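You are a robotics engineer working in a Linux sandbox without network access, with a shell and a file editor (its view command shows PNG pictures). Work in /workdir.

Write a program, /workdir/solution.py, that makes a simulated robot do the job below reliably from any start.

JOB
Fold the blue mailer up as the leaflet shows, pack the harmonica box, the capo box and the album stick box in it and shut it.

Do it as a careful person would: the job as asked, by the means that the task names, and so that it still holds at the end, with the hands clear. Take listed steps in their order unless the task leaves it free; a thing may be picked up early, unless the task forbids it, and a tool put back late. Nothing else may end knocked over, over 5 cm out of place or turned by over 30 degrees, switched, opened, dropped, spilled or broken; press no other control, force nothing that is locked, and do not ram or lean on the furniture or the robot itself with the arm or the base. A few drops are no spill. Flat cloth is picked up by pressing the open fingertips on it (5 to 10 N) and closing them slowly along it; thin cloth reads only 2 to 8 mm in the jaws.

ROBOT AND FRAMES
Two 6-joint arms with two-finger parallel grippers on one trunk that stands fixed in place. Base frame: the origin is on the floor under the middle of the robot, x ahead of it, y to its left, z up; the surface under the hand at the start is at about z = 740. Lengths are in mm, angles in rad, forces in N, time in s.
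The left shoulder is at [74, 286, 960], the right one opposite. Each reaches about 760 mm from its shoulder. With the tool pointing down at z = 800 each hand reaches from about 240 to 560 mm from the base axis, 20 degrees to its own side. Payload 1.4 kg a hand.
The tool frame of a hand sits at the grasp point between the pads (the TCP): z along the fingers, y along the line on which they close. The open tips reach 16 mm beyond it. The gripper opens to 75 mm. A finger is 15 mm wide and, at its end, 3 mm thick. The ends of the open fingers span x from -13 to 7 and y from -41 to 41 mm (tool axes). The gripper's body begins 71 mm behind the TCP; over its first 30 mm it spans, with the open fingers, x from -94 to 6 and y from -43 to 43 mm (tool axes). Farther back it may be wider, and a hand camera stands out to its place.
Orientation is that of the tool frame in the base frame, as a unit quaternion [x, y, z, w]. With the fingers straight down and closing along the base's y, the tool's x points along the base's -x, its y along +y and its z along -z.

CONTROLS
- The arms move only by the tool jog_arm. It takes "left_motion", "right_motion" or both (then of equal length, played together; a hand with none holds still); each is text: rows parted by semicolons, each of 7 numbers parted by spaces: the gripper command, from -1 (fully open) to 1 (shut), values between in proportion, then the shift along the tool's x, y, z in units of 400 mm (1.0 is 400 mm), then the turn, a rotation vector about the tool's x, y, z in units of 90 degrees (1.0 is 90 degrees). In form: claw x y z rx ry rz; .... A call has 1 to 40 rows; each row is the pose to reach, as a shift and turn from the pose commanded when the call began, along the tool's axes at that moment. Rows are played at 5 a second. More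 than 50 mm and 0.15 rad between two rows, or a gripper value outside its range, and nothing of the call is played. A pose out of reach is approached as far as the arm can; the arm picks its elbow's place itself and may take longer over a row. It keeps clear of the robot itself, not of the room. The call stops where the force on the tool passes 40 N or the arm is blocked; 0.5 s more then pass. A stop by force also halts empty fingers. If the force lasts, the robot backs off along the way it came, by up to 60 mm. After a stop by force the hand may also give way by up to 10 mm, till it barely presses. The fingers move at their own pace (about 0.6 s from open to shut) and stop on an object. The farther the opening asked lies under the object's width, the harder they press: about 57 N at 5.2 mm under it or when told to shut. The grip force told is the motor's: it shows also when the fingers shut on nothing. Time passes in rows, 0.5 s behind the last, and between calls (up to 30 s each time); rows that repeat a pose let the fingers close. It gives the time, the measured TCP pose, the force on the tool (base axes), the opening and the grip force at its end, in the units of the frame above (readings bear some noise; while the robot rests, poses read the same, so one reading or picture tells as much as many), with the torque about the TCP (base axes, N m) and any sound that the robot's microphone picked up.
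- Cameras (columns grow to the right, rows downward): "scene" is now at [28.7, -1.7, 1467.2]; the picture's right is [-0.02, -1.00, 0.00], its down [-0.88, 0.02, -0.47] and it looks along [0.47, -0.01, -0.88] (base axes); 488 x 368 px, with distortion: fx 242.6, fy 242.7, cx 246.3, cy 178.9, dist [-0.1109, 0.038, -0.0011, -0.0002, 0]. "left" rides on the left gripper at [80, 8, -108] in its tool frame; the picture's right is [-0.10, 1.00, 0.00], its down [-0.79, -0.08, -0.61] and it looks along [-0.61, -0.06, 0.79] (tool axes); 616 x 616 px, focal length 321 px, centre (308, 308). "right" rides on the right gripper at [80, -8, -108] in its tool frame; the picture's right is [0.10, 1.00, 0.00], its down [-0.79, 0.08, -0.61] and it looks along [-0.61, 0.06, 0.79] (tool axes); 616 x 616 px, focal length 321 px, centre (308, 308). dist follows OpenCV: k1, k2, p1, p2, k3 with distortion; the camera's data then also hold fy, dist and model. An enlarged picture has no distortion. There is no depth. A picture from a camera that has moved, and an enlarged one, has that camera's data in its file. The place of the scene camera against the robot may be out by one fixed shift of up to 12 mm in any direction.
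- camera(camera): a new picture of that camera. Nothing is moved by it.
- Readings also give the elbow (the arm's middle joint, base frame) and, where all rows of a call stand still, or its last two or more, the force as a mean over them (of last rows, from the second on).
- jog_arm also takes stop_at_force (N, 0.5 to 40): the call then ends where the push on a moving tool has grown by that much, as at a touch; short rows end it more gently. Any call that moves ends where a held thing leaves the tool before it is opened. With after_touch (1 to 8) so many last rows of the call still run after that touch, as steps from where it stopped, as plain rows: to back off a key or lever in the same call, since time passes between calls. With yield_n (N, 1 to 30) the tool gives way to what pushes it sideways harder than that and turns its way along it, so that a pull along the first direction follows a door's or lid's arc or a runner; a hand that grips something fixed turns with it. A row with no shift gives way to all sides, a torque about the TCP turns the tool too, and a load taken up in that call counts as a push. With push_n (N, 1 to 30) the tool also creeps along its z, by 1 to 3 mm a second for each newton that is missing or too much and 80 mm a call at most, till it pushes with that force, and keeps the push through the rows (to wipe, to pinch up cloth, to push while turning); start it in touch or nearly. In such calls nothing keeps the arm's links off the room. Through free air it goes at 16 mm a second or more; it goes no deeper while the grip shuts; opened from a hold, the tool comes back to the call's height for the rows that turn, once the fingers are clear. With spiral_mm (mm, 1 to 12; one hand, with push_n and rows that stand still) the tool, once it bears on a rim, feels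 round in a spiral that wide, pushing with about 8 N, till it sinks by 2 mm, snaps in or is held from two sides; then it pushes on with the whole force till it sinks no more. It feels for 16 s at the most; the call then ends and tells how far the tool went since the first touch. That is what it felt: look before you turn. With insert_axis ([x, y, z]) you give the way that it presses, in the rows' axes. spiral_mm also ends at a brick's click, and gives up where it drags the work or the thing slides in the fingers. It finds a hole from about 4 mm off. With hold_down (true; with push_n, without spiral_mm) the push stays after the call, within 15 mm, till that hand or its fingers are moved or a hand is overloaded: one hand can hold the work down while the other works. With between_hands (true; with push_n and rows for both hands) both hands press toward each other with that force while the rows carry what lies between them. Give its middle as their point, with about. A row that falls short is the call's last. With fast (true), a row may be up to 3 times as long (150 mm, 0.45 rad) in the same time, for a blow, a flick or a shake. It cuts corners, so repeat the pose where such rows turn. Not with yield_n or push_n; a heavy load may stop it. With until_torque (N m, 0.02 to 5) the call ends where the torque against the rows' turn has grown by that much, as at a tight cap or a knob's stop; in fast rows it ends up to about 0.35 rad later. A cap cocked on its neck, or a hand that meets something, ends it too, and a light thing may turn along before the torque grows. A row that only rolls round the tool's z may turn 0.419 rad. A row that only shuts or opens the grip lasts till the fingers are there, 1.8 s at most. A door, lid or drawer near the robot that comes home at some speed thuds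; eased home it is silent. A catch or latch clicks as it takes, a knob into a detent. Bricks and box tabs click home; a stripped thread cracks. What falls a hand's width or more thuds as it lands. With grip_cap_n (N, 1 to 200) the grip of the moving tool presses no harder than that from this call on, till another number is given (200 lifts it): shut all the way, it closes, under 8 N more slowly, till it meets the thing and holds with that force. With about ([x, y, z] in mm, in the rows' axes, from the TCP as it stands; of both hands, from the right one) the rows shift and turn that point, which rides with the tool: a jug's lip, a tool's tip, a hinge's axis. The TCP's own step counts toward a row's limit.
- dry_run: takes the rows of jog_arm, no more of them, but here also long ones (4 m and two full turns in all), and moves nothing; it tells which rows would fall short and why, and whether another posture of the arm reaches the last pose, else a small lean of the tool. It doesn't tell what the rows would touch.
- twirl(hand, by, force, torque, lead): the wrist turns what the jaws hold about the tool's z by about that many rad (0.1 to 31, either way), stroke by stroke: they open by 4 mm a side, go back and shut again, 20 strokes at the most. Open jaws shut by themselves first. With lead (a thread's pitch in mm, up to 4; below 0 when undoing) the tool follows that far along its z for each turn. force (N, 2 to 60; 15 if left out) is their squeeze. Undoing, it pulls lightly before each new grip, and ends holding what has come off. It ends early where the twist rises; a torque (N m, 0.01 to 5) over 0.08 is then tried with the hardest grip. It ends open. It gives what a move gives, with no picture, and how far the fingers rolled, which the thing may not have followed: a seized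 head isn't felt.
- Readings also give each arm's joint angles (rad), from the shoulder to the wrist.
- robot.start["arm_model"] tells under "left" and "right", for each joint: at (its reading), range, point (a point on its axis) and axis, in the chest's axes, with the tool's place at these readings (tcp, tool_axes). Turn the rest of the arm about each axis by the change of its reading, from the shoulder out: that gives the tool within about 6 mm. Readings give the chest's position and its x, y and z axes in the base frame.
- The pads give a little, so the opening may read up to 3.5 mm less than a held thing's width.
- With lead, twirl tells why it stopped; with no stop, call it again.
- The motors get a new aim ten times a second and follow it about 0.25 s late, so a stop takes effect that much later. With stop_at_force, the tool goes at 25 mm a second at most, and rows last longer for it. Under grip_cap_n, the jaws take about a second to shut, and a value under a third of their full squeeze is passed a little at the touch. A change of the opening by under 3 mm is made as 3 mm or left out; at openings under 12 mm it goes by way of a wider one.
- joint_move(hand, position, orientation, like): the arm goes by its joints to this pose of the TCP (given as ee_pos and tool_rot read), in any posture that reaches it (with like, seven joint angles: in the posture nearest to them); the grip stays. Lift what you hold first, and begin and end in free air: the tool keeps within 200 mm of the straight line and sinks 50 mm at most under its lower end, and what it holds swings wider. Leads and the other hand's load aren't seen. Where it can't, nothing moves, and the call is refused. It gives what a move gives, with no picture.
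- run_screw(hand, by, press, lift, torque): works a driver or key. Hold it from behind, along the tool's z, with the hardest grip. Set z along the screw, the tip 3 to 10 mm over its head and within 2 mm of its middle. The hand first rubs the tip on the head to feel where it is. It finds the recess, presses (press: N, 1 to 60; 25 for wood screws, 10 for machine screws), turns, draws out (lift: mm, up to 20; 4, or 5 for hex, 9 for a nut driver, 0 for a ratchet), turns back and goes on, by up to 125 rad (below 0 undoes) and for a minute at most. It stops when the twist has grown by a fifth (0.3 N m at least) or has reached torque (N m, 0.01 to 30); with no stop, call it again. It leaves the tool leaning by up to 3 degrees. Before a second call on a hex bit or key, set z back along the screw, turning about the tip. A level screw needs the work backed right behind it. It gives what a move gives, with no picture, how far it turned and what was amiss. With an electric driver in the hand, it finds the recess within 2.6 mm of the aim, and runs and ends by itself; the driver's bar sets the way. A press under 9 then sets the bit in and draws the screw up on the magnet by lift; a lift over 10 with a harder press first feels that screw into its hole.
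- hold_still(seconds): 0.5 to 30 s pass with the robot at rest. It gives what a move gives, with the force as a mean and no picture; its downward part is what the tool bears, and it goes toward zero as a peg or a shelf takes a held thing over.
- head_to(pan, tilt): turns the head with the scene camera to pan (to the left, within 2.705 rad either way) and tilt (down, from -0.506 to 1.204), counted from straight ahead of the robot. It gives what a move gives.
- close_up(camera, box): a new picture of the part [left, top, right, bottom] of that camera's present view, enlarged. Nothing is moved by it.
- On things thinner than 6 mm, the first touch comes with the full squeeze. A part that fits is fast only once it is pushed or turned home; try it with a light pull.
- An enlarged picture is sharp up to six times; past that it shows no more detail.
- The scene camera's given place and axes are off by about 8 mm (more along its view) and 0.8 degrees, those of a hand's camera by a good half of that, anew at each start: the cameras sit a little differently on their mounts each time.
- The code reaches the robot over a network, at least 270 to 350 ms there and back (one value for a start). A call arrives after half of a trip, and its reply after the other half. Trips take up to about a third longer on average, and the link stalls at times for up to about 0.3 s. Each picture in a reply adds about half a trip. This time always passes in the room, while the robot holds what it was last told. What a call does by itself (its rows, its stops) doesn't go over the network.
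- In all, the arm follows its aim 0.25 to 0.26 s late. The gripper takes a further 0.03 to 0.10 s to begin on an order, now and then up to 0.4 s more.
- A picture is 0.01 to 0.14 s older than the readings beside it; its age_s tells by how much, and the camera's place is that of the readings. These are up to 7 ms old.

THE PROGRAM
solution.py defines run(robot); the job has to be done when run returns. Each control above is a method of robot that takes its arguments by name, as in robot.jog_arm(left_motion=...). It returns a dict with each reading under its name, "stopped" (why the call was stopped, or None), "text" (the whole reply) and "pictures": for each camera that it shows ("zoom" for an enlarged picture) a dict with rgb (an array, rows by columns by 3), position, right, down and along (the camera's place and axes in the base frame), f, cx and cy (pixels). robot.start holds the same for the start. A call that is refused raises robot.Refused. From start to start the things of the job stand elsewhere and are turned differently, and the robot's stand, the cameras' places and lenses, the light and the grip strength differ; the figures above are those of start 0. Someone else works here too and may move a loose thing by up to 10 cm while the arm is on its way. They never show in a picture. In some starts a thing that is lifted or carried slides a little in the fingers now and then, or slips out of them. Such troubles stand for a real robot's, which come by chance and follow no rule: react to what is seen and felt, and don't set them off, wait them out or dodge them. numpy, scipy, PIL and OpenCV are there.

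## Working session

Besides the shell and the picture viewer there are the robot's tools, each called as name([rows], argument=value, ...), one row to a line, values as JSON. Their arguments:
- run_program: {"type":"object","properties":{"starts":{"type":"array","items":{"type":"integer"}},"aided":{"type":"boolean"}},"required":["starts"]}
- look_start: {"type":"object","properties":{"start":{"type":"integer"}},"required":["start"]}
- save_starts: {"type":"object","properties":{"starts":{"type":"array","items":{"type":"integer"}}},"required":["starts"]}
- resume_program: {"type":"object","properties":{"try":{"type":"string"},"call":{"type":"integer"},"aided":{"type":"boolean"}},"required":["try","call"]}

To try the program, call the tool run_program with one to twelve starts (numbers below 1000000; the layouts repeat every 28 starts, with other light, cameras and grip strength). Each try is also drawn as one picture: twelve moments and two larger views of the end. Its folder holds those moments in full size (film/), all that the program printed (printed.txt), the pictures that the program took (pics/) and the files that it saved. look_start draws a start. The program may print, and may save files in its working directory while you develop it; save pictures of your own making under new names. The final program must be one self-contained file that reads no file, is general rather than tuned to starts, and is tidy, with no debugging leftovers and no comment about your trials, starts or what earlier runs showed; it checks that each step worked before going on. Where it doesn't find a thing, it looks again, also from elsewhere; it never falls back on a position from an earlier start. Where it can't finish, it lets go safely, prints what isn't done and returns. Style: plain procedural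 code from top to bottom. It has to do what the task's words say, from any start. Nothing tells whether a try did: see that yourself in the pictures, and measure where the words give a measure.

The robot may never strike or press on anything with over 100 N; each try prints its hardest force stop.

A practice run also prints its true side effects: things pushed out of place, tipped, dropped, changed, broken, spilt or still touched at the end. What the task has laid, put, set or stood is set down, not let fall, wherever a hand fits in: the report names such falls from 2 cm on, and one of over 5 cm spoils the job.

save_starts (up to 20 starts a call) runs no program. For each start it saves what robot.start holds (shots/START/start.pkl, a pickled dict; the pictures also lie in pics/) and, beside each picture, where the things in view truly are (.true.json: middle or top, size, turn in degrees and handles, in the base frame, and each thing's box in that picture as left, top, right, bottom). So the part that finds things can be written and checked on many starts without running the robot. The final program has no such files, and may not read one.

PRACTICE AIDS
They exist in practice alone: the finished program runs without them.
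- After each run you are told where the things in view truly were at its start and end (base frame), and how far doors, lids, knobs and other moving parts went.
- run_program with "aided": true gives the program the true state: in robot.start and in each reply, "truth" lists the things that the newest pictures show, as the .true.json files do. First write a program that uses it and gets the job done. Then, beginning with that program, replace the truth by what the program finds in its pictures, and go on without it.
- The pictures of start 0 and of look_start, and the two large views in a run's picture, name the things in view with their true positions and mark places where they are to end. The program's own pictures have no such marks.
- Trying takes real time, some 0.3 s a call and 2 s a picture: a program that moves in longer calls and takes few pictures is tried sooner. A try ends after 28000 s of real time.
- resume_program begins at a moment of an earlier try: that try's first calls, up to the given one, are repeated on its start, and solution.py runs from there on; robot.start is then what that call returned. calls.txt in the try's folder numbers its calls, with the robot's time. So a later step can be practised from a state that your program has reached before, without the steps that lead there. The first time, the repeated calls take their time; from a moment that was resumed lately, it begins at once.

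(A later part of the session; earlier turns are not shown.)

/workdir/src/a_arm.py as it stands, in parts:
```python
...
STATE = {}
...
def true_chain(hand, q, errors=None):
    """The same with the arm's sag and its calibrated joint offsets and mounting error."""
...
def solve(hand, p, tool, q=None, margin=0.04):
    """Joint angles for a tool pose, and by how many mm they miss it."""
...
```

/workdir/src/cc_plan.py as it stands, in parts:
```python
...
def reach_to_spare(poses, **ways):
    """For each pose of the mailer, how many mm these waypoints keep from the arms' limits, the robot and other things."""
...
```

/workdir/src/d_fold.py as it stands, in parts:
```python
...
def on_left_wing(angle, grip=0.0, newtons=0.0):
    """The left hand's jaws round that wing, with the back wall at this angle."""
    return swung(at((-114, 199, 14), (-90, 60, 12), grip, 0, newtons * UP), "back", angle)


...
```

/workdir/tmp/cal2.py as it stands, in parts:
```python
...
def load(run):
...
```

```bash
cd /workdir && cat src/e_pack.py
```

```text
# ---------------------------------------------------------------- packing

SIZES = {"harmonica": (108, 34, 17), "capo": (85, 45, 16), "album stick": (70, 40, 16)}
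# Where each box comes down (u, v), the tilt that keeps the hand off the lid and the front wall there,
# and how far it is then drawn to the left, out of the way of the lid's wing.
BERTHS = {"harmonica": (0, 30, 21, 0), "capo": (-39, -14, -6, 0), "album stick": (47, -13, -4, 8)}
CUBE = np.array([(x, y, z) for x in (-0.5, 0.5) for y in (-0.5, 0.5) for z in (-0.5, 0.5)])
COMPASS = np.array([(cos(angle), sin(angle)) for angle in range(0, 360, 10)]).T
BOARD = 7  # about how high over the table the boxes lie
GENTLE = 25  # N with which a box is gripped
OVER_WING = 180  # height at which a held box passes over the lid's wing


def coloured(view, name):
    """Where a picture has the colour of a box: red, yellow or green."""
    logs = np.log(cv2.GaussianBlur(view["rgb"].astype(np.float32), (0, 0), 0.8) + 4)
    red, yellow = logs[..., 0] - logs[..., 1], logs[..., 1] - logs[..., 2]
    hue = yellow - 1.6 * red
    hue -= np.median(np.r_[hue[(red > 0.1) & (np.abs(hue) < 0.5)], 0])
    return {"harmonica": (red > 0.7) & (hue < -0.8), "capo": (hue > 0.42) & (red > 0.05) & (yellow > 0.7),
            "album stick": (red < -0.12) & (yellow > 0.2)}[name]


def patches(mask, scale):
    """The outlines of the patches of a mask that are large enough for a box, at `scale` pixels a mm."""
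    mask = grown(mask, -1)
    mask = grown(grown(mask, 2 + int(3 * scale)), -1 - int(3 * scale))
    outlines = cv2.findContours(mask.astype(np.uint8), cv2.RETR_EXTERNAL, cv2.CHAIN_APPROX_NONE)[0]
    return [outline[:, 0] + 0.5 for outline in outlines if cv2.contourArea(outline) > 500 * scale ** 2]


def fit_box(view, outline, size, posed, guess, spread):
    """The values for which `posed` gives the middle and axes of a box with this outline, and the misfit in pixels."""
    reaches = (outline @ COMPASS).max(0) + 0.5

    def gaps(values):
        middle, box = posed(values)
        gap = (project(view, middle + CUBE * size @ box.T) @ COMPASS).max(0) - reaches
        return np.r_[gap - np.clip(gap.mean(), -2, 2), (values - guess) / spread]

    fit = least_squares(gaps, guess, loss="soft_l1", x_scale=spread, max_nfev=25)
    return fit.x, np.abs(fit.fun[:len(reaches)]).mean()


def lying_box(view, name, near):
    """The place, heading and size of a box that lies in this picture, flat or on its side; None if it is not there."""
    length, width, height = SIZES[name]
    scale = view["f"] / ((near - view["at"]) @ view["axes"][:, 2])
    found = [(2.5, None)]
    for outline in patches(coloured(view, name), scale):
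        rays = np.column_stack([(outline - [view["cx"], view["cy"]]) / view["f"], np.ones(len(outline))]) @ view["axes"].T
        spots = view["at"] + rays * (TABLE + 16 - view["at"][2]) / np.minimum(rays[:, 2:], -0.05)
        (x, y), sides, angle = cv2.minAreaRect(spots[:, :2].astype(np.float32))
        if 0.7 * length < max(sides) < 1.6 * length:
            for size, doubt in (((length, width, height), 0), ((length, height, width), 0.7)):
                def posed(values):
                    return np.r_[values[:2], TABLE + BOARD + size[2] / 2], turn(UP, values[2])

                values, misfit = fit_box(view, outline, size, posed,
                                         np.array([x, y, angle + 90 * (sides[0] < sides[1])]), np.full(3, 50.0))
                found.append((misfit / scale + doubt, {"middle": posed(values)[0], "heading": values[2], "size": size}))
    return min(found, key=lambda entry: entry[0])[1]


def search_table(name):
    """Look for a box all over the table that the right hand reaches."""
    for x, y, half in ((380, -270, 250), (380, 60, 250), (300, -400, 150), (500, -400, 150), (300, -150, 150), (500, -150, 150)):
        middle = np.array([x, y, TABLE])
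        box = lying_box(scene_view(middle + 2 * half * CUBE * [0.8, 1, 0]), name, middle)
        if box is not None:
            return box
    return None


def on_box(box, way, height=0.0):
    """The open jaws round a lying box, with their tips this high above what it lies on."""
    turned, tilt, pitch = way
    tool = turn(UP, box["heading"] + turned) @ np.diag([1.0, -1, -1]) @ turn([1, 0, 0], tilt) @ turn([0, 1, 0], -pitch)
    grip = box["size"][1] + 16.0 - abs(tilt) / 3
    tips = box["middle"] + UP * (height - box["size"][2] / 2 + 6 * abs(sin(pitch)) + grip / 2 * abs(sin(tilt)))
    return tips - tool @ TIP, tool, grip, np.zeros(3)


def way_to_take(box):
    """From which end and with what tilt and pitch the right hand gets at a box best."""
    ways = np.array([(turned, tilt, pitch) for turned in (0, 180) for tilt in (0, -6, 6, -12, 12) for pitch in range(-20, 31, 5)])
    spares = [room_of_arm("right", *map(np.array, zip(*(on_box(box, way, height)[:2] for way in ways))), 60, -2)
              for height in (0, 70)]
    return ways[(3 * np.minimum(np.min(spares, axis=0), 8) - np.abs(ways - [0, 0, 15]) @ [0, 1.5, 0.5]).argmax()]


def sight_box(name, box):
    """Bring the right hand over a box; gives the box as the hand's camera sees it and the way to take it."""
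    for height in (110, 70, 70, 70):
        way, expected = way_to_take(box), box["middle"]
        go_to(right=on_box(box, way, height))
        settle("right", within=4)
        seen = lying_box(hand_view("right"), name, expected)
        if seen is None:
            return None
        seen["heading"] += 180 * round((box["heading"] - seen["heading"]) / 180)
        if height < 100 and np.linalg.norm(seen["middle"] - expected) < 15 and abs(seen["heading"] - box["heading"]) < 15:
            return seen, way
        box = seen
    return None


def holds(box):
    return -5 < opening("right") - box["size"][1] < 3


def pick_box(box, way):
    """Take a box by its long sides and lift it; notes its place in the jaws and tells whether it is held."""
    move(right=on_box(box, way, box["size"][2] + 8))
    settle("right", within=1.5)
    move(right=[on_box(box, way), (None, None, None, -4 * UP)], step=8, rest=3)
    move(right=(*raised(on_box(box, way), -np.clip(lack("right")[2], -9, 9))[:3], -UP))
    move(right=(None, None, 0.0), rest=8, grip_cap_n=GENTLE)
    STATE["set down at"] = aim("right")
    if not holds(box):
        move(right=(None, None, box["size"][1] + 16.0), rest=4)
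    move(right=[raised((*STATE["set down at"], None), height) for height in (20, OVER_WING)], step=25)
    p, tool, _, _ = on_box(box, way)
    x, _, z = (box["middle"] - p) @ tool
    box["held"] = np.array([x, z, way[2]])
    return holds(box)


def see_in_jaws(name, box):
    """Measure how far a box has slid or swung in the jaws."""
    view, (p, tool) = hand_view("right"), pose("right")

    def posed(values):
        return p + tool @ [values[0], 0, values[1]], tool @ turn([0, 1, 0], values[2])

    middle, held = posed(box["held"])
    mask = coloured(view, name) & hull_mask(view, middle + CUBE * np.add(box["size"], [30, 2, 20]) @ held.T)
    fits = [fit_box(view, outline, box["size"], posed, box["held"], np.array([4.0, 2, 4])) for outline in patches(mask, 2.3)]
    box["held"] = min([(box["held"], 6.5), *fits], key=lambda fit: fit[1] + 0.12 * np.abs(fit[0] - box["held"]).sum())[0]


def in_berth(name, box, height=0.0, grip=0.0, drawn=False):
    """The right hand with the middle of a held box this high over where it would rest, on the line along which it goes in.

    From 115 mm up that line keeps well in front of the lid and leads out past its right wing.
    """
    u, v, tilt, draw = BERTHS[name]
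    u -= draw * drawn
    x, z, pitch = box["held"]
    tool = at((0, 0, 0), (0, tilt, np.clip(pitch, 13, 22)))[1]
    rests = CARD + (box["size"][1] * abs(sin(tilt)) + box["size"][2] * cos(tilt)) / 2
    clear = np.clip(height - 10, 0, 70) * sin(tilt) if tilt > 0 else np.interp(height, [110, 115], [0, 30])
    middle = place([np.interp(height, [115, OVER_WING], [u, 175]), v - clear, rests + height])
    return middle - tool @ [x, 0, z], tool, grip, np.zeros(3)


def spare_for_packing(poses, name, box):
    """What taking a box from where it lies and putting it into its berth leave to spare."""
    way = [in_berth(name, dict(box, held=(0, 10, 15)), height) for height in (0, 40, 115, OVER_WING)]
    spares = [reach_to_spare(poses, right=way)]
    for p, tool, grip, _ in way[:2]:
        moved, turns = carried(poses, p)
        _, centres, radii = hand_balls("right", moved[:, 0], turns @ tool, grip)
        spares.append(off_lid(poses, centres[:, -3:], radii[-3:] - 4))
    taking = way_to_take(box)
    for p, tool, grip, _ in (on_box(box, taking, height) for height in (0, 45, 90, 135)):
        spares.append(off_lid(poses, *hand_balls("right", p[None], tool[None], grip)[1:]) - 8)
    return np.min(spares, axis=0)


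def place_box(name, box):
    """Carry a held box over its berth, set it down there and let go."""
    go_to(right=in_berth(name, box, OVER_WING))
    before = STATE["mailer"]
    look()
    if far_from(before, 25):
        go_to(right=in_berth(name, box, OVER_WING))
    move(right=[in_berth(name, box, height) for height in (115, 110)], step=25)
    before = STATE["mailer"]
    look()
    if far_from(before, 15):
        raise Trouble(f"the mailer moved away under the {name} box")
    STATE["mailer"] = before
    see_in_jaws(name, box)
    # A box that hangs askew meets the floor with one end, and swings level in the eased grip.
    askew = box["size"][0] / 2 * abs(sin(box["held"][2] - np.clip(box["held"][2], 13, 22)))
    for height in (85 + askew, 25 + askew, 8 + askew):
        insist("right", in_berth(name, box, height), step=12)
        settle("right", within=1.5 + height / 20, tries=2)
    if holds(box):
        insist("right", [in_berth(name, box, 8 + askew), in_berth(name, box), (None, None, None, -3 * UP)],
               step=4, rest=4, grip_cap_n=9)
        insist("right", [in_berth(name, box), in_berth(name, box, 1, 0, True)], step=2, rest=3)
    wide = box["size"][1] + 7.0
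    move(right=(None, None, wide, np.zeros(3)), rest=4, grip_cap_n=200)
    move(right=[in_berth(name, box, height, wide, True) for height in (10, 25, 80, 110, 115)], step=12, rest=0)
    move(right=in_berth(name, box, OVER_WING, wide), rest=0)


def unpacked():
    """The boxes that the scene camera does not see in the mailer."""
    mouth = place([(-95, -58, 75), (95, -58, 75), (95, 58, 75), (-95, 58, 75)])
    view = scene_view(mouth)
    inside = hull_mask(view, mouth)
    return [name for name in SIZES if (grown(coloured(view, name), -1) & inside).sum() < 0.015 * inside.sum()]
```

```bash
cd /workdir && cat src/cc_plan.py src/g_main.py
```

```text
# ---------------------------------------------------------------- choosing where the mailer stands

POSES = np.array(np.meshgrid(np.arange(280, 481, 10.0), np.arange(20, 351, 15.0), np.arange(-130, -44, 5.0))).reshape(3, -1).T
BULGES = np.array([(93, 0, -126, 22), *((x, y, -78, 20) for x in (-86, -45, -4) for y in (-38, 0, 38) if y or x != -45)])


def carried(poses, points):
    """Points of the room that go with the mailer to each of these poses, and the turns that take them there."""
    turns = Rotation.from_rotvec(np.radians(poses[:, 2:] - STATE["mailer"][2]) * UP).as_matrix()
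    origins = np.column_stack([poses[:, :2], np.full(len(poses), TABLE)])
    return (np.atleast_2d(points) - place([0, 0, 0])) @ turns.transpose(0, 2, 1) + origins[:, None], turns


def distance_to(things, points):
    """How far points of the room are from the "low" or the "tall" things on the table, seen from above."""
    return map_coordinates(STATE[things], np.moveaxis((points[..., :2] - CORNER) / GRAIN, -1, 0), order=1, mode="nearest")


def hand_balls(hand, p, tool, grip):
    """For arrays of tool poses, the mm of reach to spare and balls that cover the hand; the last three are its wrist's motor."""
    q, reach = rough_angles(hand, p, tool)
    fingers = [(1, s * (grip / 2 + out), z, radius) for out, z, radius in ((0, 12, 4), (3, -8, 4)) for s in (-1, 1)]
    shape = np.vstack([fingers, BULGES, [(*WRIST, 36)] * 3])
    centres = p[:, None] + shape[:, :3] @ tool.transpose(0, 2, 1)
    azimuth, pitch = SIDE_OF[hand] * q[:, 0], q[:, 1:4].sum(1)
    outward = np.column_stack([-np.cos(pitch) * np.cos(azimuth), -np.cos(pitch) * np.sin(azimuth), np.sin(pitch)])
    centres[:, -2:] += outward[:, None] * [[34], [68]]
    return reach, centres, shape[:, 3]


def room_of_arm(hand, p, tool, grip, push, things=False):
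    """For arrays of tool poses, how many mm the arm keeps from its limits and the robot.

    With `things` it also has to keep off other things, and low fingertips have to be over the table.
    """
    reach, balls, radii = hand_balls(hand, p, tool, grip)
    gaps = [np.hypot(np.maximum(balls[..., 0] - PLATE_FRONT + 0.6 * push, 0),
                     np.maximum(balls[..., 2] - PLATE_TOP + 2 * push, 0)) - 22]
    if things:
        tips = balls[:, :2]
        reach = np.minimum(reach, np.maximum(tips[..., 0] - STATE["edge"] - 13, 10 * (tips[..., 2] - TABLE - 14)).min(1))
        gaps += [np.maximum(distance_to("low", balls) - 5, balls[..., 2] - TABLE - 32),
                 distance_to("tall", balls) - 10 + 0.2 * (balls[..., 2] - TABLE)]
    return np.minimum(reach, (np.min(gaps, axis=0) - radii).min(1))


def off_lid(poses, centres, radii):
    """For each pose of the mailer, how many mm balls in the room keep from its upright lid and wings."""
    origins = np.column_stack([poses[:, :2], np.full(len(poses), TABLE)])
    u, v, z = np.moveaxis((centres - origins[:, None]) @ Rotation.from_rotvec(np.radians(poses[:, 2:]) * UP).as_matrix(), 2, 0)
    gaps = [np.linalg.norm([np.maximum(np.abs(u) - half, 0), v - 59, np.maximum(z - top, 0)], axis=0)
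            for half, top in ((90, 253), (155, 170))]
    return (np.minimum(*gaps) - radii).min(1)


def reach_to_spare(poses, **ways):
    """For each pose of the mailer, how many mm these waypoints keep from the arms' limits, the robot and other things."""
    spares = []
    for hand, way in ways.items():
        for p, tool, grip, force in way:
            moved, turns = carried(poses, p)
            spares.append(room_of_arm(hand, moved[:, 0], turns @ tool, grip, force[2], True))
    return np.min(spares, axis=0)


def room_to_spare(poses):
    """For each pose, how many mm the mailer keeps from other things and its floor from the table's edge."""
    points = np.vstack([folded(name, np.linspace(FACES[name][0], np.roll(FACES[name][0], -1, 0), 3).reshape(-1, 3),
                               STATE["folds"]) for name in PANELS])
    moved = carried(poses, place(points))[0]
    others = np.where(points[:, 2] < 40, distance_to("low", moved), distance_to("tall", moved)).min(1)
    return np.minimum(others, carried(poses, place(FACES["floor"][0]))[0][..., 0].min(1) - STATE["edge"]) - 10


def choose_pose(needs, liked=None):
    """A pose near the liked or present one that has a free way to it and leaves most to spare for all these needs."""
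    now = STATE["mailer"]
    poses = np.vstack([now, POSES])
    spares = np.min([need(poses) for need in (room_to_spare, *needs)], axis=0)
    cost = 25 * np.maximum(8 - spares, 0) + np.linalg.norm((poses - (now if liked is None else liked)) * [1, 1, 3], axis=1)
    cost[0] -= (40 + 25 * max(8 - spares[0], 0)) * (spares[0] > 0)
    least = min(room_to_spare(poses[:1])[0] - 1, 0)
    best = next(k for k in np.argsort(cost) if room_to_spare(np.linspace(now, poses[k], 8)).min() > least)
    return poses[best], spares[best]


# ---------------------------------------------------------------- the job

WORK_AT = {"right": np.array([420.0, 170.0, -85.0]), "left": np.array([435.0, 90.0, -92.0])}


def far_from(goal, by=10):
    return np.abs((goal - STATE["mailer"]) * [1, 1, 3]).max() > by


def give_first_bends():
    """Loosen the panels that are lifted later, sliding the blank to where the hands reach them."""
    needs = {name: lambda poses, name=name: np.max(list(ways_to_loosen(poses, name).values()), axis=0) for name in FLIPS}
    needs["back"] = lambda poses: np.minimum(spare_to_lift_back_wall(poses),
                                             np.maximum(*(spare_for_inner_wall(poses, h) for h in HANDS)))
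    shifts, slid = dict.fromkeys(FLIPS, 1.0), 0
    for _ in range(24):
        look(*(name for name in FLIPS if fold(name)))
        left = [name for name in FLIPS if fold(name) < 9]
        ready = [name for name in left if needs[name](STATE["mailer"][None])[0] > 0]
        for jobs in filter(None, (left + ["back"], ready, left, left[:1] + ["back"], left[:1])):
            goal, spare = choose_pose([needs[job] for job in jobs])
            if spare > 0:
                break
        here = min(need(STATE["mailer"][None])[0] for need in (room_to_spare, *(needs[job] for job in jobs)))
        if here < 4 and spare > here + 4 + 3 * slid and far_from(goal, 7) and slid < 3:
            slide_flat(goal, SLIDE_SPOTS)
            park(*HANDS)
            slid += 1
        elif not left:
            return
        else:
            shifts[jobs[0]] = loosen(jobs[0], shifts[jobs[0]])
            slid = 0
    raise Trouble("the panels did not keep a first bend")


def overbent(name, aim, least, step, most):
    """Fold with `step`, farther each time, till the fold keeps at least this angle."""
    for top in np.minimum(aim + np.arange(3) * 7, most):
        if fold(name) >= least:
            return
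        step(top)
        look(name)
    if fold(name) < least - 8:
        raise Trouble(f"the {name} fold does not stay")


def stand_where(*needs, liked=WORK_AT["right"]):
    """Carry the mailer by an inner wall to where there is room for these needs."""
    def carriable(poses):
        spares = np.array([spare_for_inner_wall(poses, hand) for hand in HANDS])
        return np.r_[np.inf, np.minimum(spares[:, 1:], spares[:, :1]).max(0) + 5]

    for _ in range(3):
        goal = choose_pose([carriable, *needs], liked)[0]
        if not far_from(goal):
            return
        carry_by_side(goal)
        look()


def fold_walls():
    def front(poses):
        return np.min([spare_for_front_wall(poses), *(spare_for_hold(poses, hand) for hand in HANDS)], axis=0)

    def lift_back(top):
        if fold("back") < 15:
            give_first_bends()
        lift_back_wall(top)

    def raise_back(top):
        together = choose_pose([spare_for_back_wall, front], WORK_AT["right"])[1] > 0
        stand_where(spare_for_back_wall, *([front] if together else []))
        raise_back_wall(top)

    def raise_front(top):
        stand_where(front)
        raise_front_wall(top)

    overbent("back", 92, 42, lift_back, 98)
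    if fold("front") < 50:
        overbent("back", 150, 78, raise_back, 156)
    overbent("front", 140, 76, raise_front, 150)
    stand_where(lambda poses: spare_for_hold(poses, "right"), liked=None)


def fold_ears(hand):
    for end in ("back", "front"):
        def step(top):
            hold_with(other(hand), lambda poses: spare_for_ears(poses, hand), WORK_AT[hand])
            fold_ear(hand, end, top)

        overbent(f"{hand} {end} ear", 140, 79, step, 150)


def lock_side(hand):
    def hold():
        hold_with(other(hand), lambda poses: spare_for_side(poses, hand), WORK_AT[hand])

    parts = [f"{hand} {part}" for part in ("outer", "top", "inner")]
    hold()
    if hand == "right" and fold("back") < 85:
        right_back_wall()
    for top in (-14, -24, -34):
        if hand == "left" and fold("left wing") > 6:
            flatten_wing(top)
            look("left wing")
    for _ in range(5):
        if fold(hand + " outer") < 30:
            raise_side(hand)
            look(hand + " outer", hand + " inner")
        elif roll_side(hand):
            STATE["folds"].update(dict.fromkeys([*parts, hand + " front ear", hand + " back ear"], 90))
            return
        else:
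            STATE["folds"].update(zip(parts, (51, 37, 77)))
            look(hand + " outer")
        hold()
    raise Trouble(f"the {hand} side's tabs did not click home")


def pack():
    """Put each box into its berth, and look whether it is there."""
    STATE["packing"] = True
    for _ in range(14):
        park(*HANDS)
        look()
        left = unpacked()
        if not left:
            return
        let_hold_go()
        lying = {name: box for name in left if (box := looking_round(lambda: search_table(name)))}
        if not lying:
            continue
        name, box = next(iter(lying.items()))
        if spare_for_packing(STATE["mailer"][None], name, box)[0] < 2:
            needs = [lambda poses, name=name: spare_for_packing(poses, name, lying[name]) for name in lying]
            needs = needs if choose_pose(needs)[1] > 4 else needs[:1]
            if far_from(choose_pose(needs)[0]):
                hold_with("right", lambda poses: np.min([need(poses) for need in needs], axis=0))
                let_hold_go()
                look()
        sighted = sight_box(name, box)
        if sighted and pick_box(*sighted):
            place_box(name, sighted[0])
        STATE.pop("set down at", None)
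    raise Trouble(f"the {left[0]} box did not get into the mailer")


def fold_wings():
    for hand in HANDS:
        def step(top):
            hold_with(other(hand), lambda poses: spare_for_wing(poses, hand), WORK_AT[hand])
            fold_wing(hand, top)

        overbent(hand + " wing", 156, 86, step, 166)


def shut():
    def spare(poses):
        return np.minimum(spare_for_flap(poses), np.maximum(*(spare_for_lid(poses, hand) for hand in HANDS)))

    if fold("lid") < 15:
        hold_with("left", spare)
        let_hold_go()
        look()
        overbent("flap", 108, 52, fold_flap, 114)
    for _ in range(4):
        if HALF_SHUT < fold("lid") <= TUCKED:
            raise Trouble("the lid's flap has stayed outside")
        shut_lid(max(HANDS, key=lambda hand: spare_for_lid(STATE["mailer"][None], hand)[0]))
        see_lid()
        if fold("lid") > 88:
            return
        if fold("lid") <= TUCKED:
            look("flap")
    raise Trouble("the lid does not stay shut")


def let_go():
    """Set down what is held, open the hands and take them out of the way."""
    if "set down at" in STATE and opening("right") > 10:
        spot = (*STATE.pop("set down at"), None)
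        travel_clear({"right": (solve("right", *raised(spot, OVER_WING)[:2])[0], STATE["right"]["grip"])}, 0)
        move(right=[raised(spot, 20), raised(spot, 0)], step=12)
        move(right=(None, None, OPEN), rest=4)
    let_hold_go()
    for hand in HANDS:
        if np.abs(STATE[hand]["goal"] - PARKED).max() > 0.05:
            move(**{hand: (None, None, min(opening(hand) + 15, OPEN), np.zeros(3))}, rest=3)
            rise(hand)
            park(hand)
    if "tones" in STATE:
        look()


STEPS = [
    ("finding the flat mailer", survey),
    ("raising the front and back walls", fold_walls),
    ("folding the left ears in", lambda: fold_ears("left")),
    ("folding the right ears in", lambda: fold_ears("right")),
    ("locking the right side", lambda: lock_side("right")),
    ("locking the left side", lambda: lock_side("left")),
    ("packing the boxes", pack),
    ("folding the lid's wings", fold_wings),
    ("shutting the lid", shut),
]


def run(robot):
    begin(robot)
    for done, (_, step) in enumerate(STEPS):
        for _ in range(3):
            trouble = attempt(step)
            if trouble is None:
                break
            attempt(let_go)
        else:
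            print(f"Stopped: {trouble}. Not done: " + ", ".join(name for name, _ in STEPS[done:]) + ".")
            return
    print("The mailer is folded, packed and shut.")
```

```bash
cd /workdir && cat tmp/l4.py; python3 tmp/l4.py 077_start190 r 633 640; python3 tmp/l4.py 077_start190 r 664 672; python3 tmp/l4.py 077_start190 r 682 689;  python3 tmp/l4.py 077_start190 r 711 718; grep -n '^67[0-2]\b\|^68[5-8]\b' runs/077_start190/calls.txt | cut -c1-220; grep -v ' lack ' runs/077_start190/out.txt | awk '/MARK lside/{f=1} f' | grep 'sighted\|pick_box\|carry right' | cut -c1-110 | tail -32
```

```text
import sys,pickle,numpy as np,cv2,glob
src=''.join(open(f).read() for f in sorted(glob.glob('/workdir/src/*.py'))); exec(src)
np.set_printoptions(precision=0,suppress=True,linewidth=200)
run=sys.argv[1]; h={'l':'left','r':'right'}[sys.argv[2]]
log,views=pickle.load(open(f'/workdir/runs/{run}/log.pkl','rb'))
n,st=pickle.load(open(f'/workdir/runs/{run}/mark_cal.pkl','rb')); STATE.update(st); print('edge',st['edge'])
for a,b in zip(sys.argv[3::2],sys.argv[4::2]):
  for n,name,arms,truth,m,F in log:
    if int(a)<=n<=int(b) and name not in('camera','close_up'):
        q,s,g,o=arms[h]; p,R,pts,d=true_chain(h,q); pg,Rg=true_chain(h,g)[:2]
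        body=p+np.array([(x,y,-71) for x in(-94,6) for y in(-50,50)])@R.T
        print(n,'tip',p+R@TIP,'h %.0f'%tip_height(p,R,o),'goal h %.0f'%tip_height(pg,Rg,o),'cam',p+R@[93,0,-126],'body',body[body[:,2].argmin()],'wrist',p+R@WRIST,'J4',pts[3],'F',F[h])
edge 188.0
634 tip [ 412. -248.  774.] h 32 goal h 32 cam [ 414. -122.  887.] body [ 362. -218.  856.] wrist [ 409. -243.  962.] J4 [ 412. -242. 1041.] F [-0.  0.  0.]
635 tip [ 410. -247.  774.] h 33 goal h 32 cam [ 413. -121.  888.] body [ 360. -218.  857.] wrist [ 409. -243.  962.] J4 [ 412. -242. 1041.] F [-1.  0.  1.]
636 tip [ 407. -248.  750.] h 8 goal h 8 cam [ 413. -122.  863.] body [ 459. -222.  832.] wrist [ 410. -244.  938.] J4 [ 414. -243. 1017.] F [-1.  0.  8.]
637 tip [ 407. -249.  750.] h 8 goal h 9 cam [ 412. -123.  863.] body [ 459. -223.  832.] wrist [ 410. -245.  938.] J4 [ 414. -244. 1017.] F [-1.  0.  5.]
638 tip [ 409. -248.  751.] h 9 goal h 9 cam [ 414. -123.  864.] body [ 460. -223.  833.] wrist [ 410. -245.  938.] J4 [ 415. -244. 1017.] F [-0.  0.  0.]
639 tip [ 411. -249.  932.] h 191 goal h 189 cam [ 416. -123. 1046.] body [ 462. -223. 1015.] wrist [ 412. -245. 1120.] J4 [ 413. -244. 1200.] F [ 0.  0. -1.]
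640 tip [244. -41. 927.] h 183 goal h 184 cam [ 200. -158. 1040.] body [ 285.  -91. 1004.] wrist [ 260.  -51. 1113.] J4 [ 247.  -63. 1190.] F [ 1.  1. -0.]
edge 188.0
665 tip [ 341. -245.  771.] h 30 goal h 32 cam [ 347. -119.  885.] body [ 393. -220.  854.] wrist [ 342. -241.  959.] J4 [ 346. -240. 1036.] F [ 0. -0.  1.]
666 tip [ 344. -245.  775.] h 33 goal h 32 cam [ 349. -120.  889.] body [ 294. -215.  858.] wrist [ 342. -242.  963.] J4 [ 346. -240. 1040.] F [-0.  0. -1.]
667 tip [ 344. -244.  776.] h 34 goal h 32 cam [ 351. -119.  889.] body [ 295. -214.  859.] wrist [ 344. -241.  964.] J4 [ 348. -239. 1041.] F [-1. -1.  0.]
668 tip [ 343. -244.  775.] h 34 goal h 32 cam [ 350. -119.  889.] body [ 295. -214.  858.] wrist [ 343. -241.  963.] J4 [ 348. -239. 1040.] F [-0. -0.  0.]
669 tip [ 339. -245.  751.] h 9 goal h 8 cam [ 347. -119.  864.] body [ 391. -220.  833.] wrist [ 341. -241.  938.] J4 [ 347. -240. 1015.] F [-1. -0.  9.]
670 tip [ 338. -245.  751.] h 9 goal h 9 cam [ 346. -119.  864.] body [ 391. -220.  833.] wrist [ 341. -241.  938.] J4 [ 347. -240. 1015.] F [-1. -1.  4.]
671 tip [ 340. -245.  751.] h 9 goal h 9 cam [ 347. -119.  864.] body [ 392. -220.  833.] wrist [ 342. -241.  939.] J4 [ 347. -240. 1016.] F [ 1. -0.  0.]
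672 tip [ 343. -244.  931.] h 189 goal h 189 cam [ 348. -119. 1044.] body [ 294. -215. 1013.] wrist [ 342. -241. 1118.] J4 [ 345. -240. 1197.] F [-0.  0. -1.]
edge 188.0
683 tip [ 354. -242.  774.] h 32 goal h 32 cam [ 359. -116.  887.] body [ 405. -216.  856.] wrist [ 355. -239.  962.] J4 [ 360. -237. 1039.] F [ 1. -0.  0.]
684 tip [ 353. -241.  751.] h 9 goal h 8 cam [ 358. -116.  865.] body [ 404. -216.  833.] wrist [ 354. -238.  939.] J4 [ 359. -237. 1016.] F [-1. -1.  8.]
685 tip [ 352. -242.  750.] h 9 goal h 9 cam [ 358. -116.  864.] body [ 403. -216.  833.] wrist [ 353. -238.  938.] J4 [ 359. -237. 1015.] F [-0. -1.  3.]
686 tip [ 352. -241.  751.] h 9 goal h 9 cam [ 358. -116.  864.] body [ 404. -216.  833.] wrist [ 354. -238.  938.] J4 [ 359. -236. 1016.] F [ 1. -0.  0.]
687 tip [ 354. -241.  928.] h 186 goal h 189 cam [ 359. -115. 1041.] body [ 405. -215. 1010.] wrist [ 355. -237. 1115.] J4 [ 357. -236. 1194.] F [ 0.  0. -1.]
688 tip [249. -48. 929.] h 186 goal h 184 cam [ 193. -159. 1043.] body [ 284.  -99. 1008.] wrist [ 260.  -56. 1116.] J4 [ 246.  -69. 1193.] F [1. 1. 1.]
689 tip [248. -43. 926.] h 184 goal h 185 cam [ 200. -159. 1040.] body [ 286.  -92. 1005.] wrist [ 258.  -52. 1113.] J4 [ 245.  -65. 1190.] F [1. 0. 0.]
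edge 188.0
712 tip [253. -63. 771.] h 30 goal h 32 cam [ 209. -115.  926.] body [283.  52. 841.] wrist [299.  -6. 944.] J4 [ 307.    5. 1022.] F [-0.  0.  1.]
713 tip [250. -65. 772.] h 31 goal h 32 cam [ 209. -116.  928.] body [358. -13. 841.] wrist [300.  -7. 944.] J4 [ 307.    5. 1022.] F [-1. -1.  0.]
714 tip [250. -61. 767.] h 25 goal h 8 cam [ 210. -115.  922.] body [359. -10. 835.] wrist [301.  -6. 939.] J4 [ 309.    5. 1017.] F [ 0. -5. 15.]
715 tip [249. -62. 768.] h 26 goal h 17 cam [ 210. -116.  923.] body [358. -12. 836.] wrist [301.  -7. 939.] J4 [ 309.    4. 1017.] F [ 0. -2.  5.]
716 tip [251. -59. 766.] h 25 goal h 17 cam [ 211. -115.  921.] body [360.  -9. 836.] wrist [301.  -5. 939.] J4 [ 308.    5. 1017.] F [-1. -1.  2.]
717 tip [253. -58. 766.] h 25 goal h 17 cam [ 211. -114.  920.] body [361.  -8. 837.] wrist [302.  -5. 940.] J4 [ 309.    5. 1018.] F [-0. -1.  2.]
718 tip [251. -63. 937.] h 196 goal h 197 cam [ 211. -116. 1093.] body [ 360.  -12. 1006.] wrist [ 301.   -6. 1109.] J4 [ 308.    3. 1188.] F [-0.  0. -1.]
670:670 1474.8 s jog_arm
671:671 1478.2 s jog_arm
672:672 1481.2 s jog_arm
685:685 1505.3 s jog_arm
686:686 1508.9 s jog_arm
687:687 1511.9 s jog_arm
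688:688 1517.4 s jog_arm
[1202] sighted [197.5 -41.4  15. ] -15.9 harm [ 6 39 11] y-1 t0 | capo [-29 -13  11] y4 t0 | albu [194 -41   8
[1202] == pick_box [180   0 -10] t=2481
[1211]   end pick_box  False  bw=90 fw=89 rbe=90 rfe=90 riw=92 row=90 rwt=88 | off [-2 -8 -5] tilt 0
[1230] == carry right [ 370.   95. -115.] t=2533
[1248] sighted [196.6 -38.8  15. ] -14.1 harm [ 6 40 11] y-1 t0 | capo [-28 -13  11] y5 t0 | albu [193 -38   8
[1248] == pick_box [180   0 -10] t=2566
[1257]   end pick_box  False  bw=90 fw=89 rbe=90 rfe=90 riw=92 row=90 rwt=87 | off [ 0 -6 -3] tilt 0
[1266] sighted [199.7 -26.9  15. ] -11.9 harm [ 7 39 11] y-0 t0 | capo [-27 -14  11] y5 t0 | albu [195 -25   8
[1266] == pick_box [180   0 -10] t=2601
[1274]   end pick_box  False  bw=90 fw=89 rbe=90 rfe=90 riw=92 row=90 rwt=87 | off [ 0 -4 -2] tilt 0
[1292] == carry right [ 370.   95. -115.] t=2650
[1307] sighted [196.7 -38.8  15. ] -15.5 harm [ 7 39 11] y-1 t0 | capo [-27 -12  11] y5 t0 | albu [192 -38   8
[1307] == pick_box [180   0 -10] t=2678
[1316]   end pick_box  False  bw=90 fw=89 rbe=90 rfe=90 riw=92 row=90 rwt=87 | off [-1 -4 -3] tilt 0
[1325] sighted [197. -31.  15.] -13.5 harm [ 7 39 11] y-1 t0 | capo [-26 -13  11] y6 t0 | albu [193 -30   8] y
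[1325] == pick_box [180   0 -10] t=2713
[1333]   end pick_box  False  bw=89 fw=89 rbe=90 rfe=90 riw=92 row=90 rwt=87 | off [-1 -6 -4] tilt 0
[1348] == carry right [ 370.   95. -115.] t=2758
[1363] sighted [195.5 -38.3  15. ] -15.6 harm [ 8 39 11] y-1 t0 | capo [-25 -13  11] y6 t0 | albu [191 -37   8
[1363] == pick_box [180   0 -10] t=2786
[1372]   end pick_box  False  bw=90 fw=89 rbe=90 rfe=90 riw=92 row=90 rwt=87 | off [-1 -6 -3] tilt 0
[1381] sighted [198.  -24.2  15. ] -13.3 harm [ 9 39 11] y-0 t0 | capo [-24 -13  11] y7 t0 | albu [194 -24   8
[1381] == pick_box [180   0 -10] t=2821
[1389]   end pick_box  False  bw=89 fw=89 rbe=90 rfe=90 riw=93 row=90 rwt=87 | off [ 0 -4 -2] tilt 0
[1406] == carry right [ 370.   95. -115.] t=2869
[1422] sighted [193.6 -41.   15. ] -15.7 harm [ 9 39 11] y-1 t0 | capo [-23 -12  11] y6 t0 | albu [189 -40   8
[1422] == pick_box [180   0 -10] t=2898
[1431]   end pick_box  False  bw=90 fw=89 rbe=90 rfe=90 riw=93 row=90 rwt=87 | off [-2 -8 -5] tilt 0
[1449] == carry right [ 370.   95. -115.] t=2950
[1467] sighted [200.2 -39.7  15. ] -16.0 harm [10 39 11] y-1 t0 | capo [-21 -12  11] y6 t0 | albu [196 -39   8
[1467] == pick_box [180   0 -10] t=2981
[1475]   end pick_box  False  bw=90 fw=89 rbe=90 rfe=90 riw=93 row=90 rwt=87 | off [-1 -4 -3] tilt 0
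```

```bash
cd /workdir && cat > tmp/bw.py <<'E'
import sys,pickle,numpy as np,cv2,glob
src=''.join(open(f).read() for f in sorted(glob.glob('/workdir/src/*.py'))); exec(src)
np.set_printoptions(precision=0,suppress=True,linewidth=200)
P={115:(333,223,21),117:(323,183,30),137:(336,272,28),172:(340,213,20),175:(442,120,20),177:(370,56,-1),178:(340,231,19),181:(352,266,18),184:(369,218,15),187:(359,158,3),190:(370,111,5),179:(373,227,24)}
for s,(x,y,psi) in P.items():
    n,st=pickle.load(open(f'/workdir/runs/077_start{s}/mark_cal.pkl','rb')); STATE.update(st)
    STATE['mailer']=np.array([x,y,psi-90.])
    out=[]
    for th in (0,60,75,90):
        w=on_left_wing(th)
        out.append(reach_to_spare(STATE['mailer'][None],left=[w])[0])
    w=on_left_wing(90)
    q=solve('left',w[0],w[1])
    p,R=w[:2]
    cam=p+R@[93,0,-126]
    print(s,np.array(out),'q',np.degrees(q[0]),'err',np.round(q[1],1),'cam z',round(cam[2]-740), 'true chain', [ (a-[0,0,740]).round() for a in true_chain('left',q[0])[2][2:4]])
print(np.degrees(STATE['left']['range']) if 'range' in STATE['left'] else STATE['left'].keys())
E
python3 tmp/bw.py; sed -n 1,210p src/c_hands.py
```

```text
115 [  53.   18. -172. -169.] q [-49.  30. 137.  86.   4. 116.] err 146.7 cam z 22 true chain [array([155., 415., 448.]), array([232., 501., 224.])]
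117 [  -3.    3. -183. -341.] q [-52.  24. 173. -86.   4. -13.] err 35.9 cam z 22 true chain [array([141., 368., 463.]), array([135., 358., 211.])]
137 [  38.   11. -204. -150.] q [-59.  28. 138.  86.   5. 116.] err 158.4 cam z 22 true chain [array([133., 434., 452.]), array([196., 532., 228.])]
172 [  40.   23. -160. -315.] q [-47.  24. 168. -86.   4. -21.] err 22.1 cam z 22 true chain [array([149., 394., 462.]), array([158., 401., 209.])]
175 [  23.   44.  -28. -103.] q [-16.  35. 147. -86.  33.   0.] err 23.7 cam z 22 true chain [array([191., 329., 441.]), array([244., 344., 195.])]
177 [  41.   28.  -72. -177.] q [-11.  29. 153. -86.  15. -10.] err 25.7 cam z 22 true chain [array([219., 308., 452.]), array([269., 318., 205.])]
178 [  35.   18. -133. -279.] q [-46.  32. 157. -86.   4. -12.] err 21.2 cam z 22 true chain [array([142., 403., 450.]), array([159., 417., 199.])]
181 [  32.   10. -215. -174.] q [-50.  29. 130.  86.   8. 116.] err 175.0 cam z 22 true chain [array([156., 421., 451.]), array([250., 533., 245.])]
184 [  49.   28. -113. -257.] q [-40.  30. 157. -86.   4. -13.] err 21.4 cam z 22 true chain [array([180., 412., 450.]), array([205., 429., 200.])]
187 [  27.   15. -106. -250.] q [-29.  32. 155. -86.   4.  -4.] err 22.8 cam z 22 true chain [array([206., 373., 449.]), array([234., 388., 199.])]
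190 [  58.   21.  -73. -174.] q [-14.  28. 157. -86.  18. -16.] err 26.7 cam z 22 true chain [array([200., 355., 456.]), array([243., 365., 207.])]
179 [  55.   26. -116. -255.] q [-46.  27. 161. -86.   5. -14.] err 23.2 cam z 22 true chain [array([159., 398., 456.]), array([178., 416., 205.])]
[[-148.  173.]
 [ -88.  118.]
 [   2.  175.]
 [ -88.   88.]
 [   2.  178.]
 [-118.  118.]]


# ---------------------------------------------------------------- hand work on the mailer

CREEP = 1.12  # how much farther sliding fingertips go than the card under them


def other(hand):
    return HANDS[hand == "left"]


def at(point, lean, grip=0.0, finger=0, force=(0, 0, 0), mirror=1):
    """A waypoint with a fingertip at a point of the mailer's frame.

    `lean` is (camera, tilt, pitch): the azimuth of the hand's camera side, the fingers' tilt from
    straight down toward a quarter turn left of it, and their pitch away from it.  `finger` is 0 for
    the middle between the tips, else +1 for the finger that a positive tilt lowers or -1 for the other.
    """
    camera, tilt, pitch = lean
    flip = np.array([mirror, 1, 1])
    x = heading(flip * [cos(camera), sin(camera), 0])
    tool = np.column_stack([x, np.cross(-UP, x), -UP]) @ turn([1, 0, 0], mirror * tilt) @ turn([0, 1, 0], -pitch)
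    tip = TIP + [0, mirror * finger * (grip / 2 + 1), 0]
    return place(flip * point) - tool @ tip, tool, grip, heading(flip * force)


def raised(waypoint, height):
    return waypoint[0] + height * UP, waypoint[1], waypoint[2], np.zeros(3)


def angles_for(hand, waypoint):
    q, miss = solve(hand, *waypoint[:2])
    if miss > 8:
        raise Trouble(f"a place is out of the {hand} hand's reach")
    return q, waypoint[2]


def card_cloud():
    """Points all over the mailer's panels, in the room."""
    points = []
    for name in PANELS:
        rim = np.linspace(FACES[name][0], np.roll(FACES[name][0], -1, 0), 14).reshape(-1, 3)
        points.append(folded(name, np.linspace(rim, rim.mean(0), 5).reshape(-1, 3), STATE["folds"]))
    return place(np.vstack(points))


def detours(hand, ends):
    """Joint angles higher up, drawn in or farther out to the side than one of these, the nearest first."""
    foot, poses = STATE[hand]["point"][0], []
    steps = [(up, back, aside) for up in (0, 60, 120, 180) for back in (0, 60, 120) for aside in (0, 15, 30)]
    for up, back, aside in sorted(steps, key=lambda step: np.dot(step, [1, 1.1, 4]))[1:]:
        for p, tool, _, _ in (true_chain(hand, q) for q in ends):
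            swing_out = turn(UP, -SIDE_OF[hand] * aside)
            poses.append((foot + swing_out @ (p - foot - back * unit((p - foot) * [1, 1, 0])) + up * UP, swing_out @ tool))
    p, tool = map(np.array, zip(*poses))
    return rough_angles(hand, p, tool)[0][room_of_arm(hand, p, tool, OPEN, 0) > 0]


def way_round(hand, goal, grip):
    """Joint angles by which the arm has to go to keep off the mailer and the other arm; None if the direct way is free."""
    start, grip = STATE[hand]["goal"], max(grip, opening(hand))
    card, (others, sizes) = cKDTree(card_cloud()), arm_balls(other(hand), STATE[other(hand)]["goal"], opening(other(hand)))

    def gaps(q):
        centres, radii = arm_balls(hand, q, grip)
        return (card.query(centres)[0] - radii).min(), (cdist(centres, others) - radii[:, None] - sizes).min()

    def spare(*stops):
        legs = [np.linspace(a, b, 3 + int(np.abs(b - a).max() / 0.07)) for a, b in zip(stops, stops[1:])]
        return min((gaps(q) - needed).min() for q in np.vstack(legs))

    needed = np.min([gaps(start), gaps(goal), (22, 10)], axis=0) - 4
    best = spare(start, goal) + 2, None
    for q in detours(hand, (goal, start)) if best[0] < 2 else ():
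        best = max(best, (spare(start, q, goal), q), key=lambda entry: entry[0])
        if best[0] > 0:
            break
    return best[1]


def travel_clear(goals, rest):
    for hand, (q, grip) in goals.items():
        stop = way_round(hand, q, grip)
        if stop is not None:
            travel(**{hand: (stop, grip)}, rest=1)
    travel(**goals, rest=rest)


def go_to(**waypoints):
    travel_clear({hand: angles_for(hand, waypoint) for hand, waypoint in waypoints.items()}, 0)


def rise(*hands, height=90):
    """Take the pressure off and go straight up."""
    move(**{hand: [raised((*aim(hand), None), 0), raised((*aim(hand), None), height)] for hand in hands}, rest=0)


def park(*hands):
    away = {hand: (PARKED, 0.0) for hand in hands
            if hand != STATE.get("holder") and np.abs(STATE[hand]["goal"] - PARKED).max() > 0.05}
    if away:
        travel_clear(away, 2)


def bear_down(newtons, height=90, **waypoints):
    """Come down from above and press the fingertips on these places."""
    go_to(**{hand: raised(w, height) for hand, w in waypoints.items()})
    for above, within in ((20, 4), (8, 1.5)):
        move(**{hand: raised(w, above) for hand, w in waypoints.items()})
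        settle(*waypoints, within=within)
    for force in (newtons, 0.7 * newtons):
        if move(**{hand: [raised(w, 0), (*w[:3], -force * UP)] for hand, w in waypoints.items()}):
            return


def tip_height(p, tool, grip):
    """How far the lowest corner of the fingertips is above the table."""
    return min((p + tool @ [x, s * (grip / 2 + 2), TIP[2]])[2] for x in (-5, 7) for s in (-1, 1)) - TABLE


def feel_table(hand, waypoint, height=0.0):
    """Touch the table, or a surface this high above it, under a waypoint and correct the arm's height by it."""
    down = height - tip_height(*waypoint[:3])
    move(**{hand: raised(waypoint, down + 14)}, step=25)
    settle(hand, within=2.5)
    move(**{hand: [raised(waypoint, down), (None, None, None, -6 * UP)]}, step=5, rest=3)
    give = 0.5 + 0.2 * max(STATE["reading"][hand + "_ft_force"][2] - 10, 0)
    STATE[hand]["errors"][8] -= np.clip(tip_height(*pose(hand), opening(hand)) - height + give, -9, 9)
    move(**{hand: raised(waypoint, down + 7)}, rest=0)


def reaching(hand, spot):
    """A waypoint with the shut fingers on a spot of the room, leaning outward as far as the reach needs."""
    away = (spot - STATE[hand]["point"][0]) * [1, 1, 0]
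    across = np.cross(UP, unit(away))
    tool = turn(across, -np.interp(np.linalg.norm(away), [400, 540, 600], [0, 28, 44])) @ axes(-UP, across)
    return spot - tool @ TIP, tool, 0.0, np.zeros(3)


def along_slide(goal, what, beyond=CREEP):
    """What a function gives at each stage of a slide of the mailer to a new pose."""
    start = np.array(STATE["mailer"])
    stages = []
    for share in np.linspace(0, beyond, 2 + int(max(np.abs(goal - start) * [1, 1, 3]) / 20)):
        STATE["mailer"] = start + (goal - start) * share
        stages.append(what())
    STATE["mailer"] = start
    return stages


def slide(goal, **holds):
    """Press the hands on the mailer, each as its function gives, and slide it to a new pose."""
    ways = {hand: along_slide(goal, hold) for hand, hold in holds.items()}
    bear_down(10, **{hand: way[0] for hand, way in ways.items()})
    for hand, way in ways.items():
        steps = np.diff([p + tool @ TIP for p, tool, _, _ in way], axis=0)
        ways[hand] = [(*w[:3], 10 * (0.45 * step / max(np.linalg.norm(step), 3) - UP)) for w, step in zip(way[1:], steps)]
    follow(6, True, **{hand: way + way[-1:] for hand, way in ways.items()})
    STATE["mailer"] = np.array(goal)
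    rise(*ways)


def slide_flat(goal, spots):
    """Slide the flat blank toward a pose, as far as the hands can, by the two of these spots that they reach best."""
    for goal in np.linspace(goal, STATE["mailer"], 5)[:-1]:
        track = np.array(along_slide(goal, lambda: place(spots)))
        cost = {}
        for hand in HANDS:
            reach = np.linalg.norm((track - STATE[hand]["point"][0])[..., :2], axis=2)
            p, tool = map(np.array, zip(*(reaching(hand, spot)[:2] for spot in track.reshape(-1, 3))))
            spare = room_of_arm(hand, p, tool, 0, -35).reshape(reach.shape)
            cost[hand] = (np.maximum(reach - 470, 0) + 4 * np.maximum(290 - reach, 0) + 4 * np.maximum(290 - track[..., 0], 0)
                          + 20 * np.maximum(8 - spare, 0)).max(0)
        apart = (track[:, :, None, 1] - track[:, None, :, 1]).min(0)
        total = cost["left"][:, None] + cost["right"] + 4 * np.maximum(150 - apart, 0) + 0.3 * np.maximum(300 - apart, 0)
        if total.min() < 350:
            break
    left, right = np.unravel_index(total.argmin(), total.shape)
    slide(goal, left=lambda: reaching("left", place(spots[left])), right=lambda: reaching("right", place(spots[right])))


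def arc(wall, along, radius, angle):
    """A point that swings with a wall of the floor: `along` its crease, `radius` out and `angle` up."""
    _, crease, out, _ = PANELS[wall]
    out = np.array([*out, 0.0])
    return np.array([*crease, CARD / 2]) + along * np.abs(np.cross(UP, out)) + radius * (out * cos(angle) + UP * sin(angle))


def swung(waypoint, wall, angle):
    """A waypoint carried round a wall's crease as if the hand were fixed to the wall."""
    _, crease, out, _ = PANELS[wall]
    pivot, step = place([*crease, CARD / 2]), turn(heading([out[1], -out[0], 0]), angle)
    return pivot + step @ (waypoint[0] - pivot), step @ waypoint[1], waypoint[2], step @ waypoint[3]


def pinch(hand, newtons):
    """Shut the jaws on a panel that lies between them."""
    move(**{hand: (None, None, 8.0)})
    move(**{hand: (None, None, 0.0)}, rest=5, grip_cap_n=newtons)
    return 0.7 < opening(hand) < 7


def carry(hand, goal):
    """Move the mailer to a new pose by the panel that this hand grips."""
    p, tool = aim(hand)
    p, tool = (p - place([0, 0, 0])) @ turn(UP, STATE["mailer"][2]), turn(UP, -STATE["mailer"][2]) @ tool
    move(**{hand: (None, None, None, np.zeros(3))}, rest=0)
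    move(**{hand: along_slide(goal, lambda: (place(p), heading(tool.T).T), 1.0)[1:]}, step=15)
    settle(hand, within=2)
    STATE["mailer"] = np.array(goal)
```

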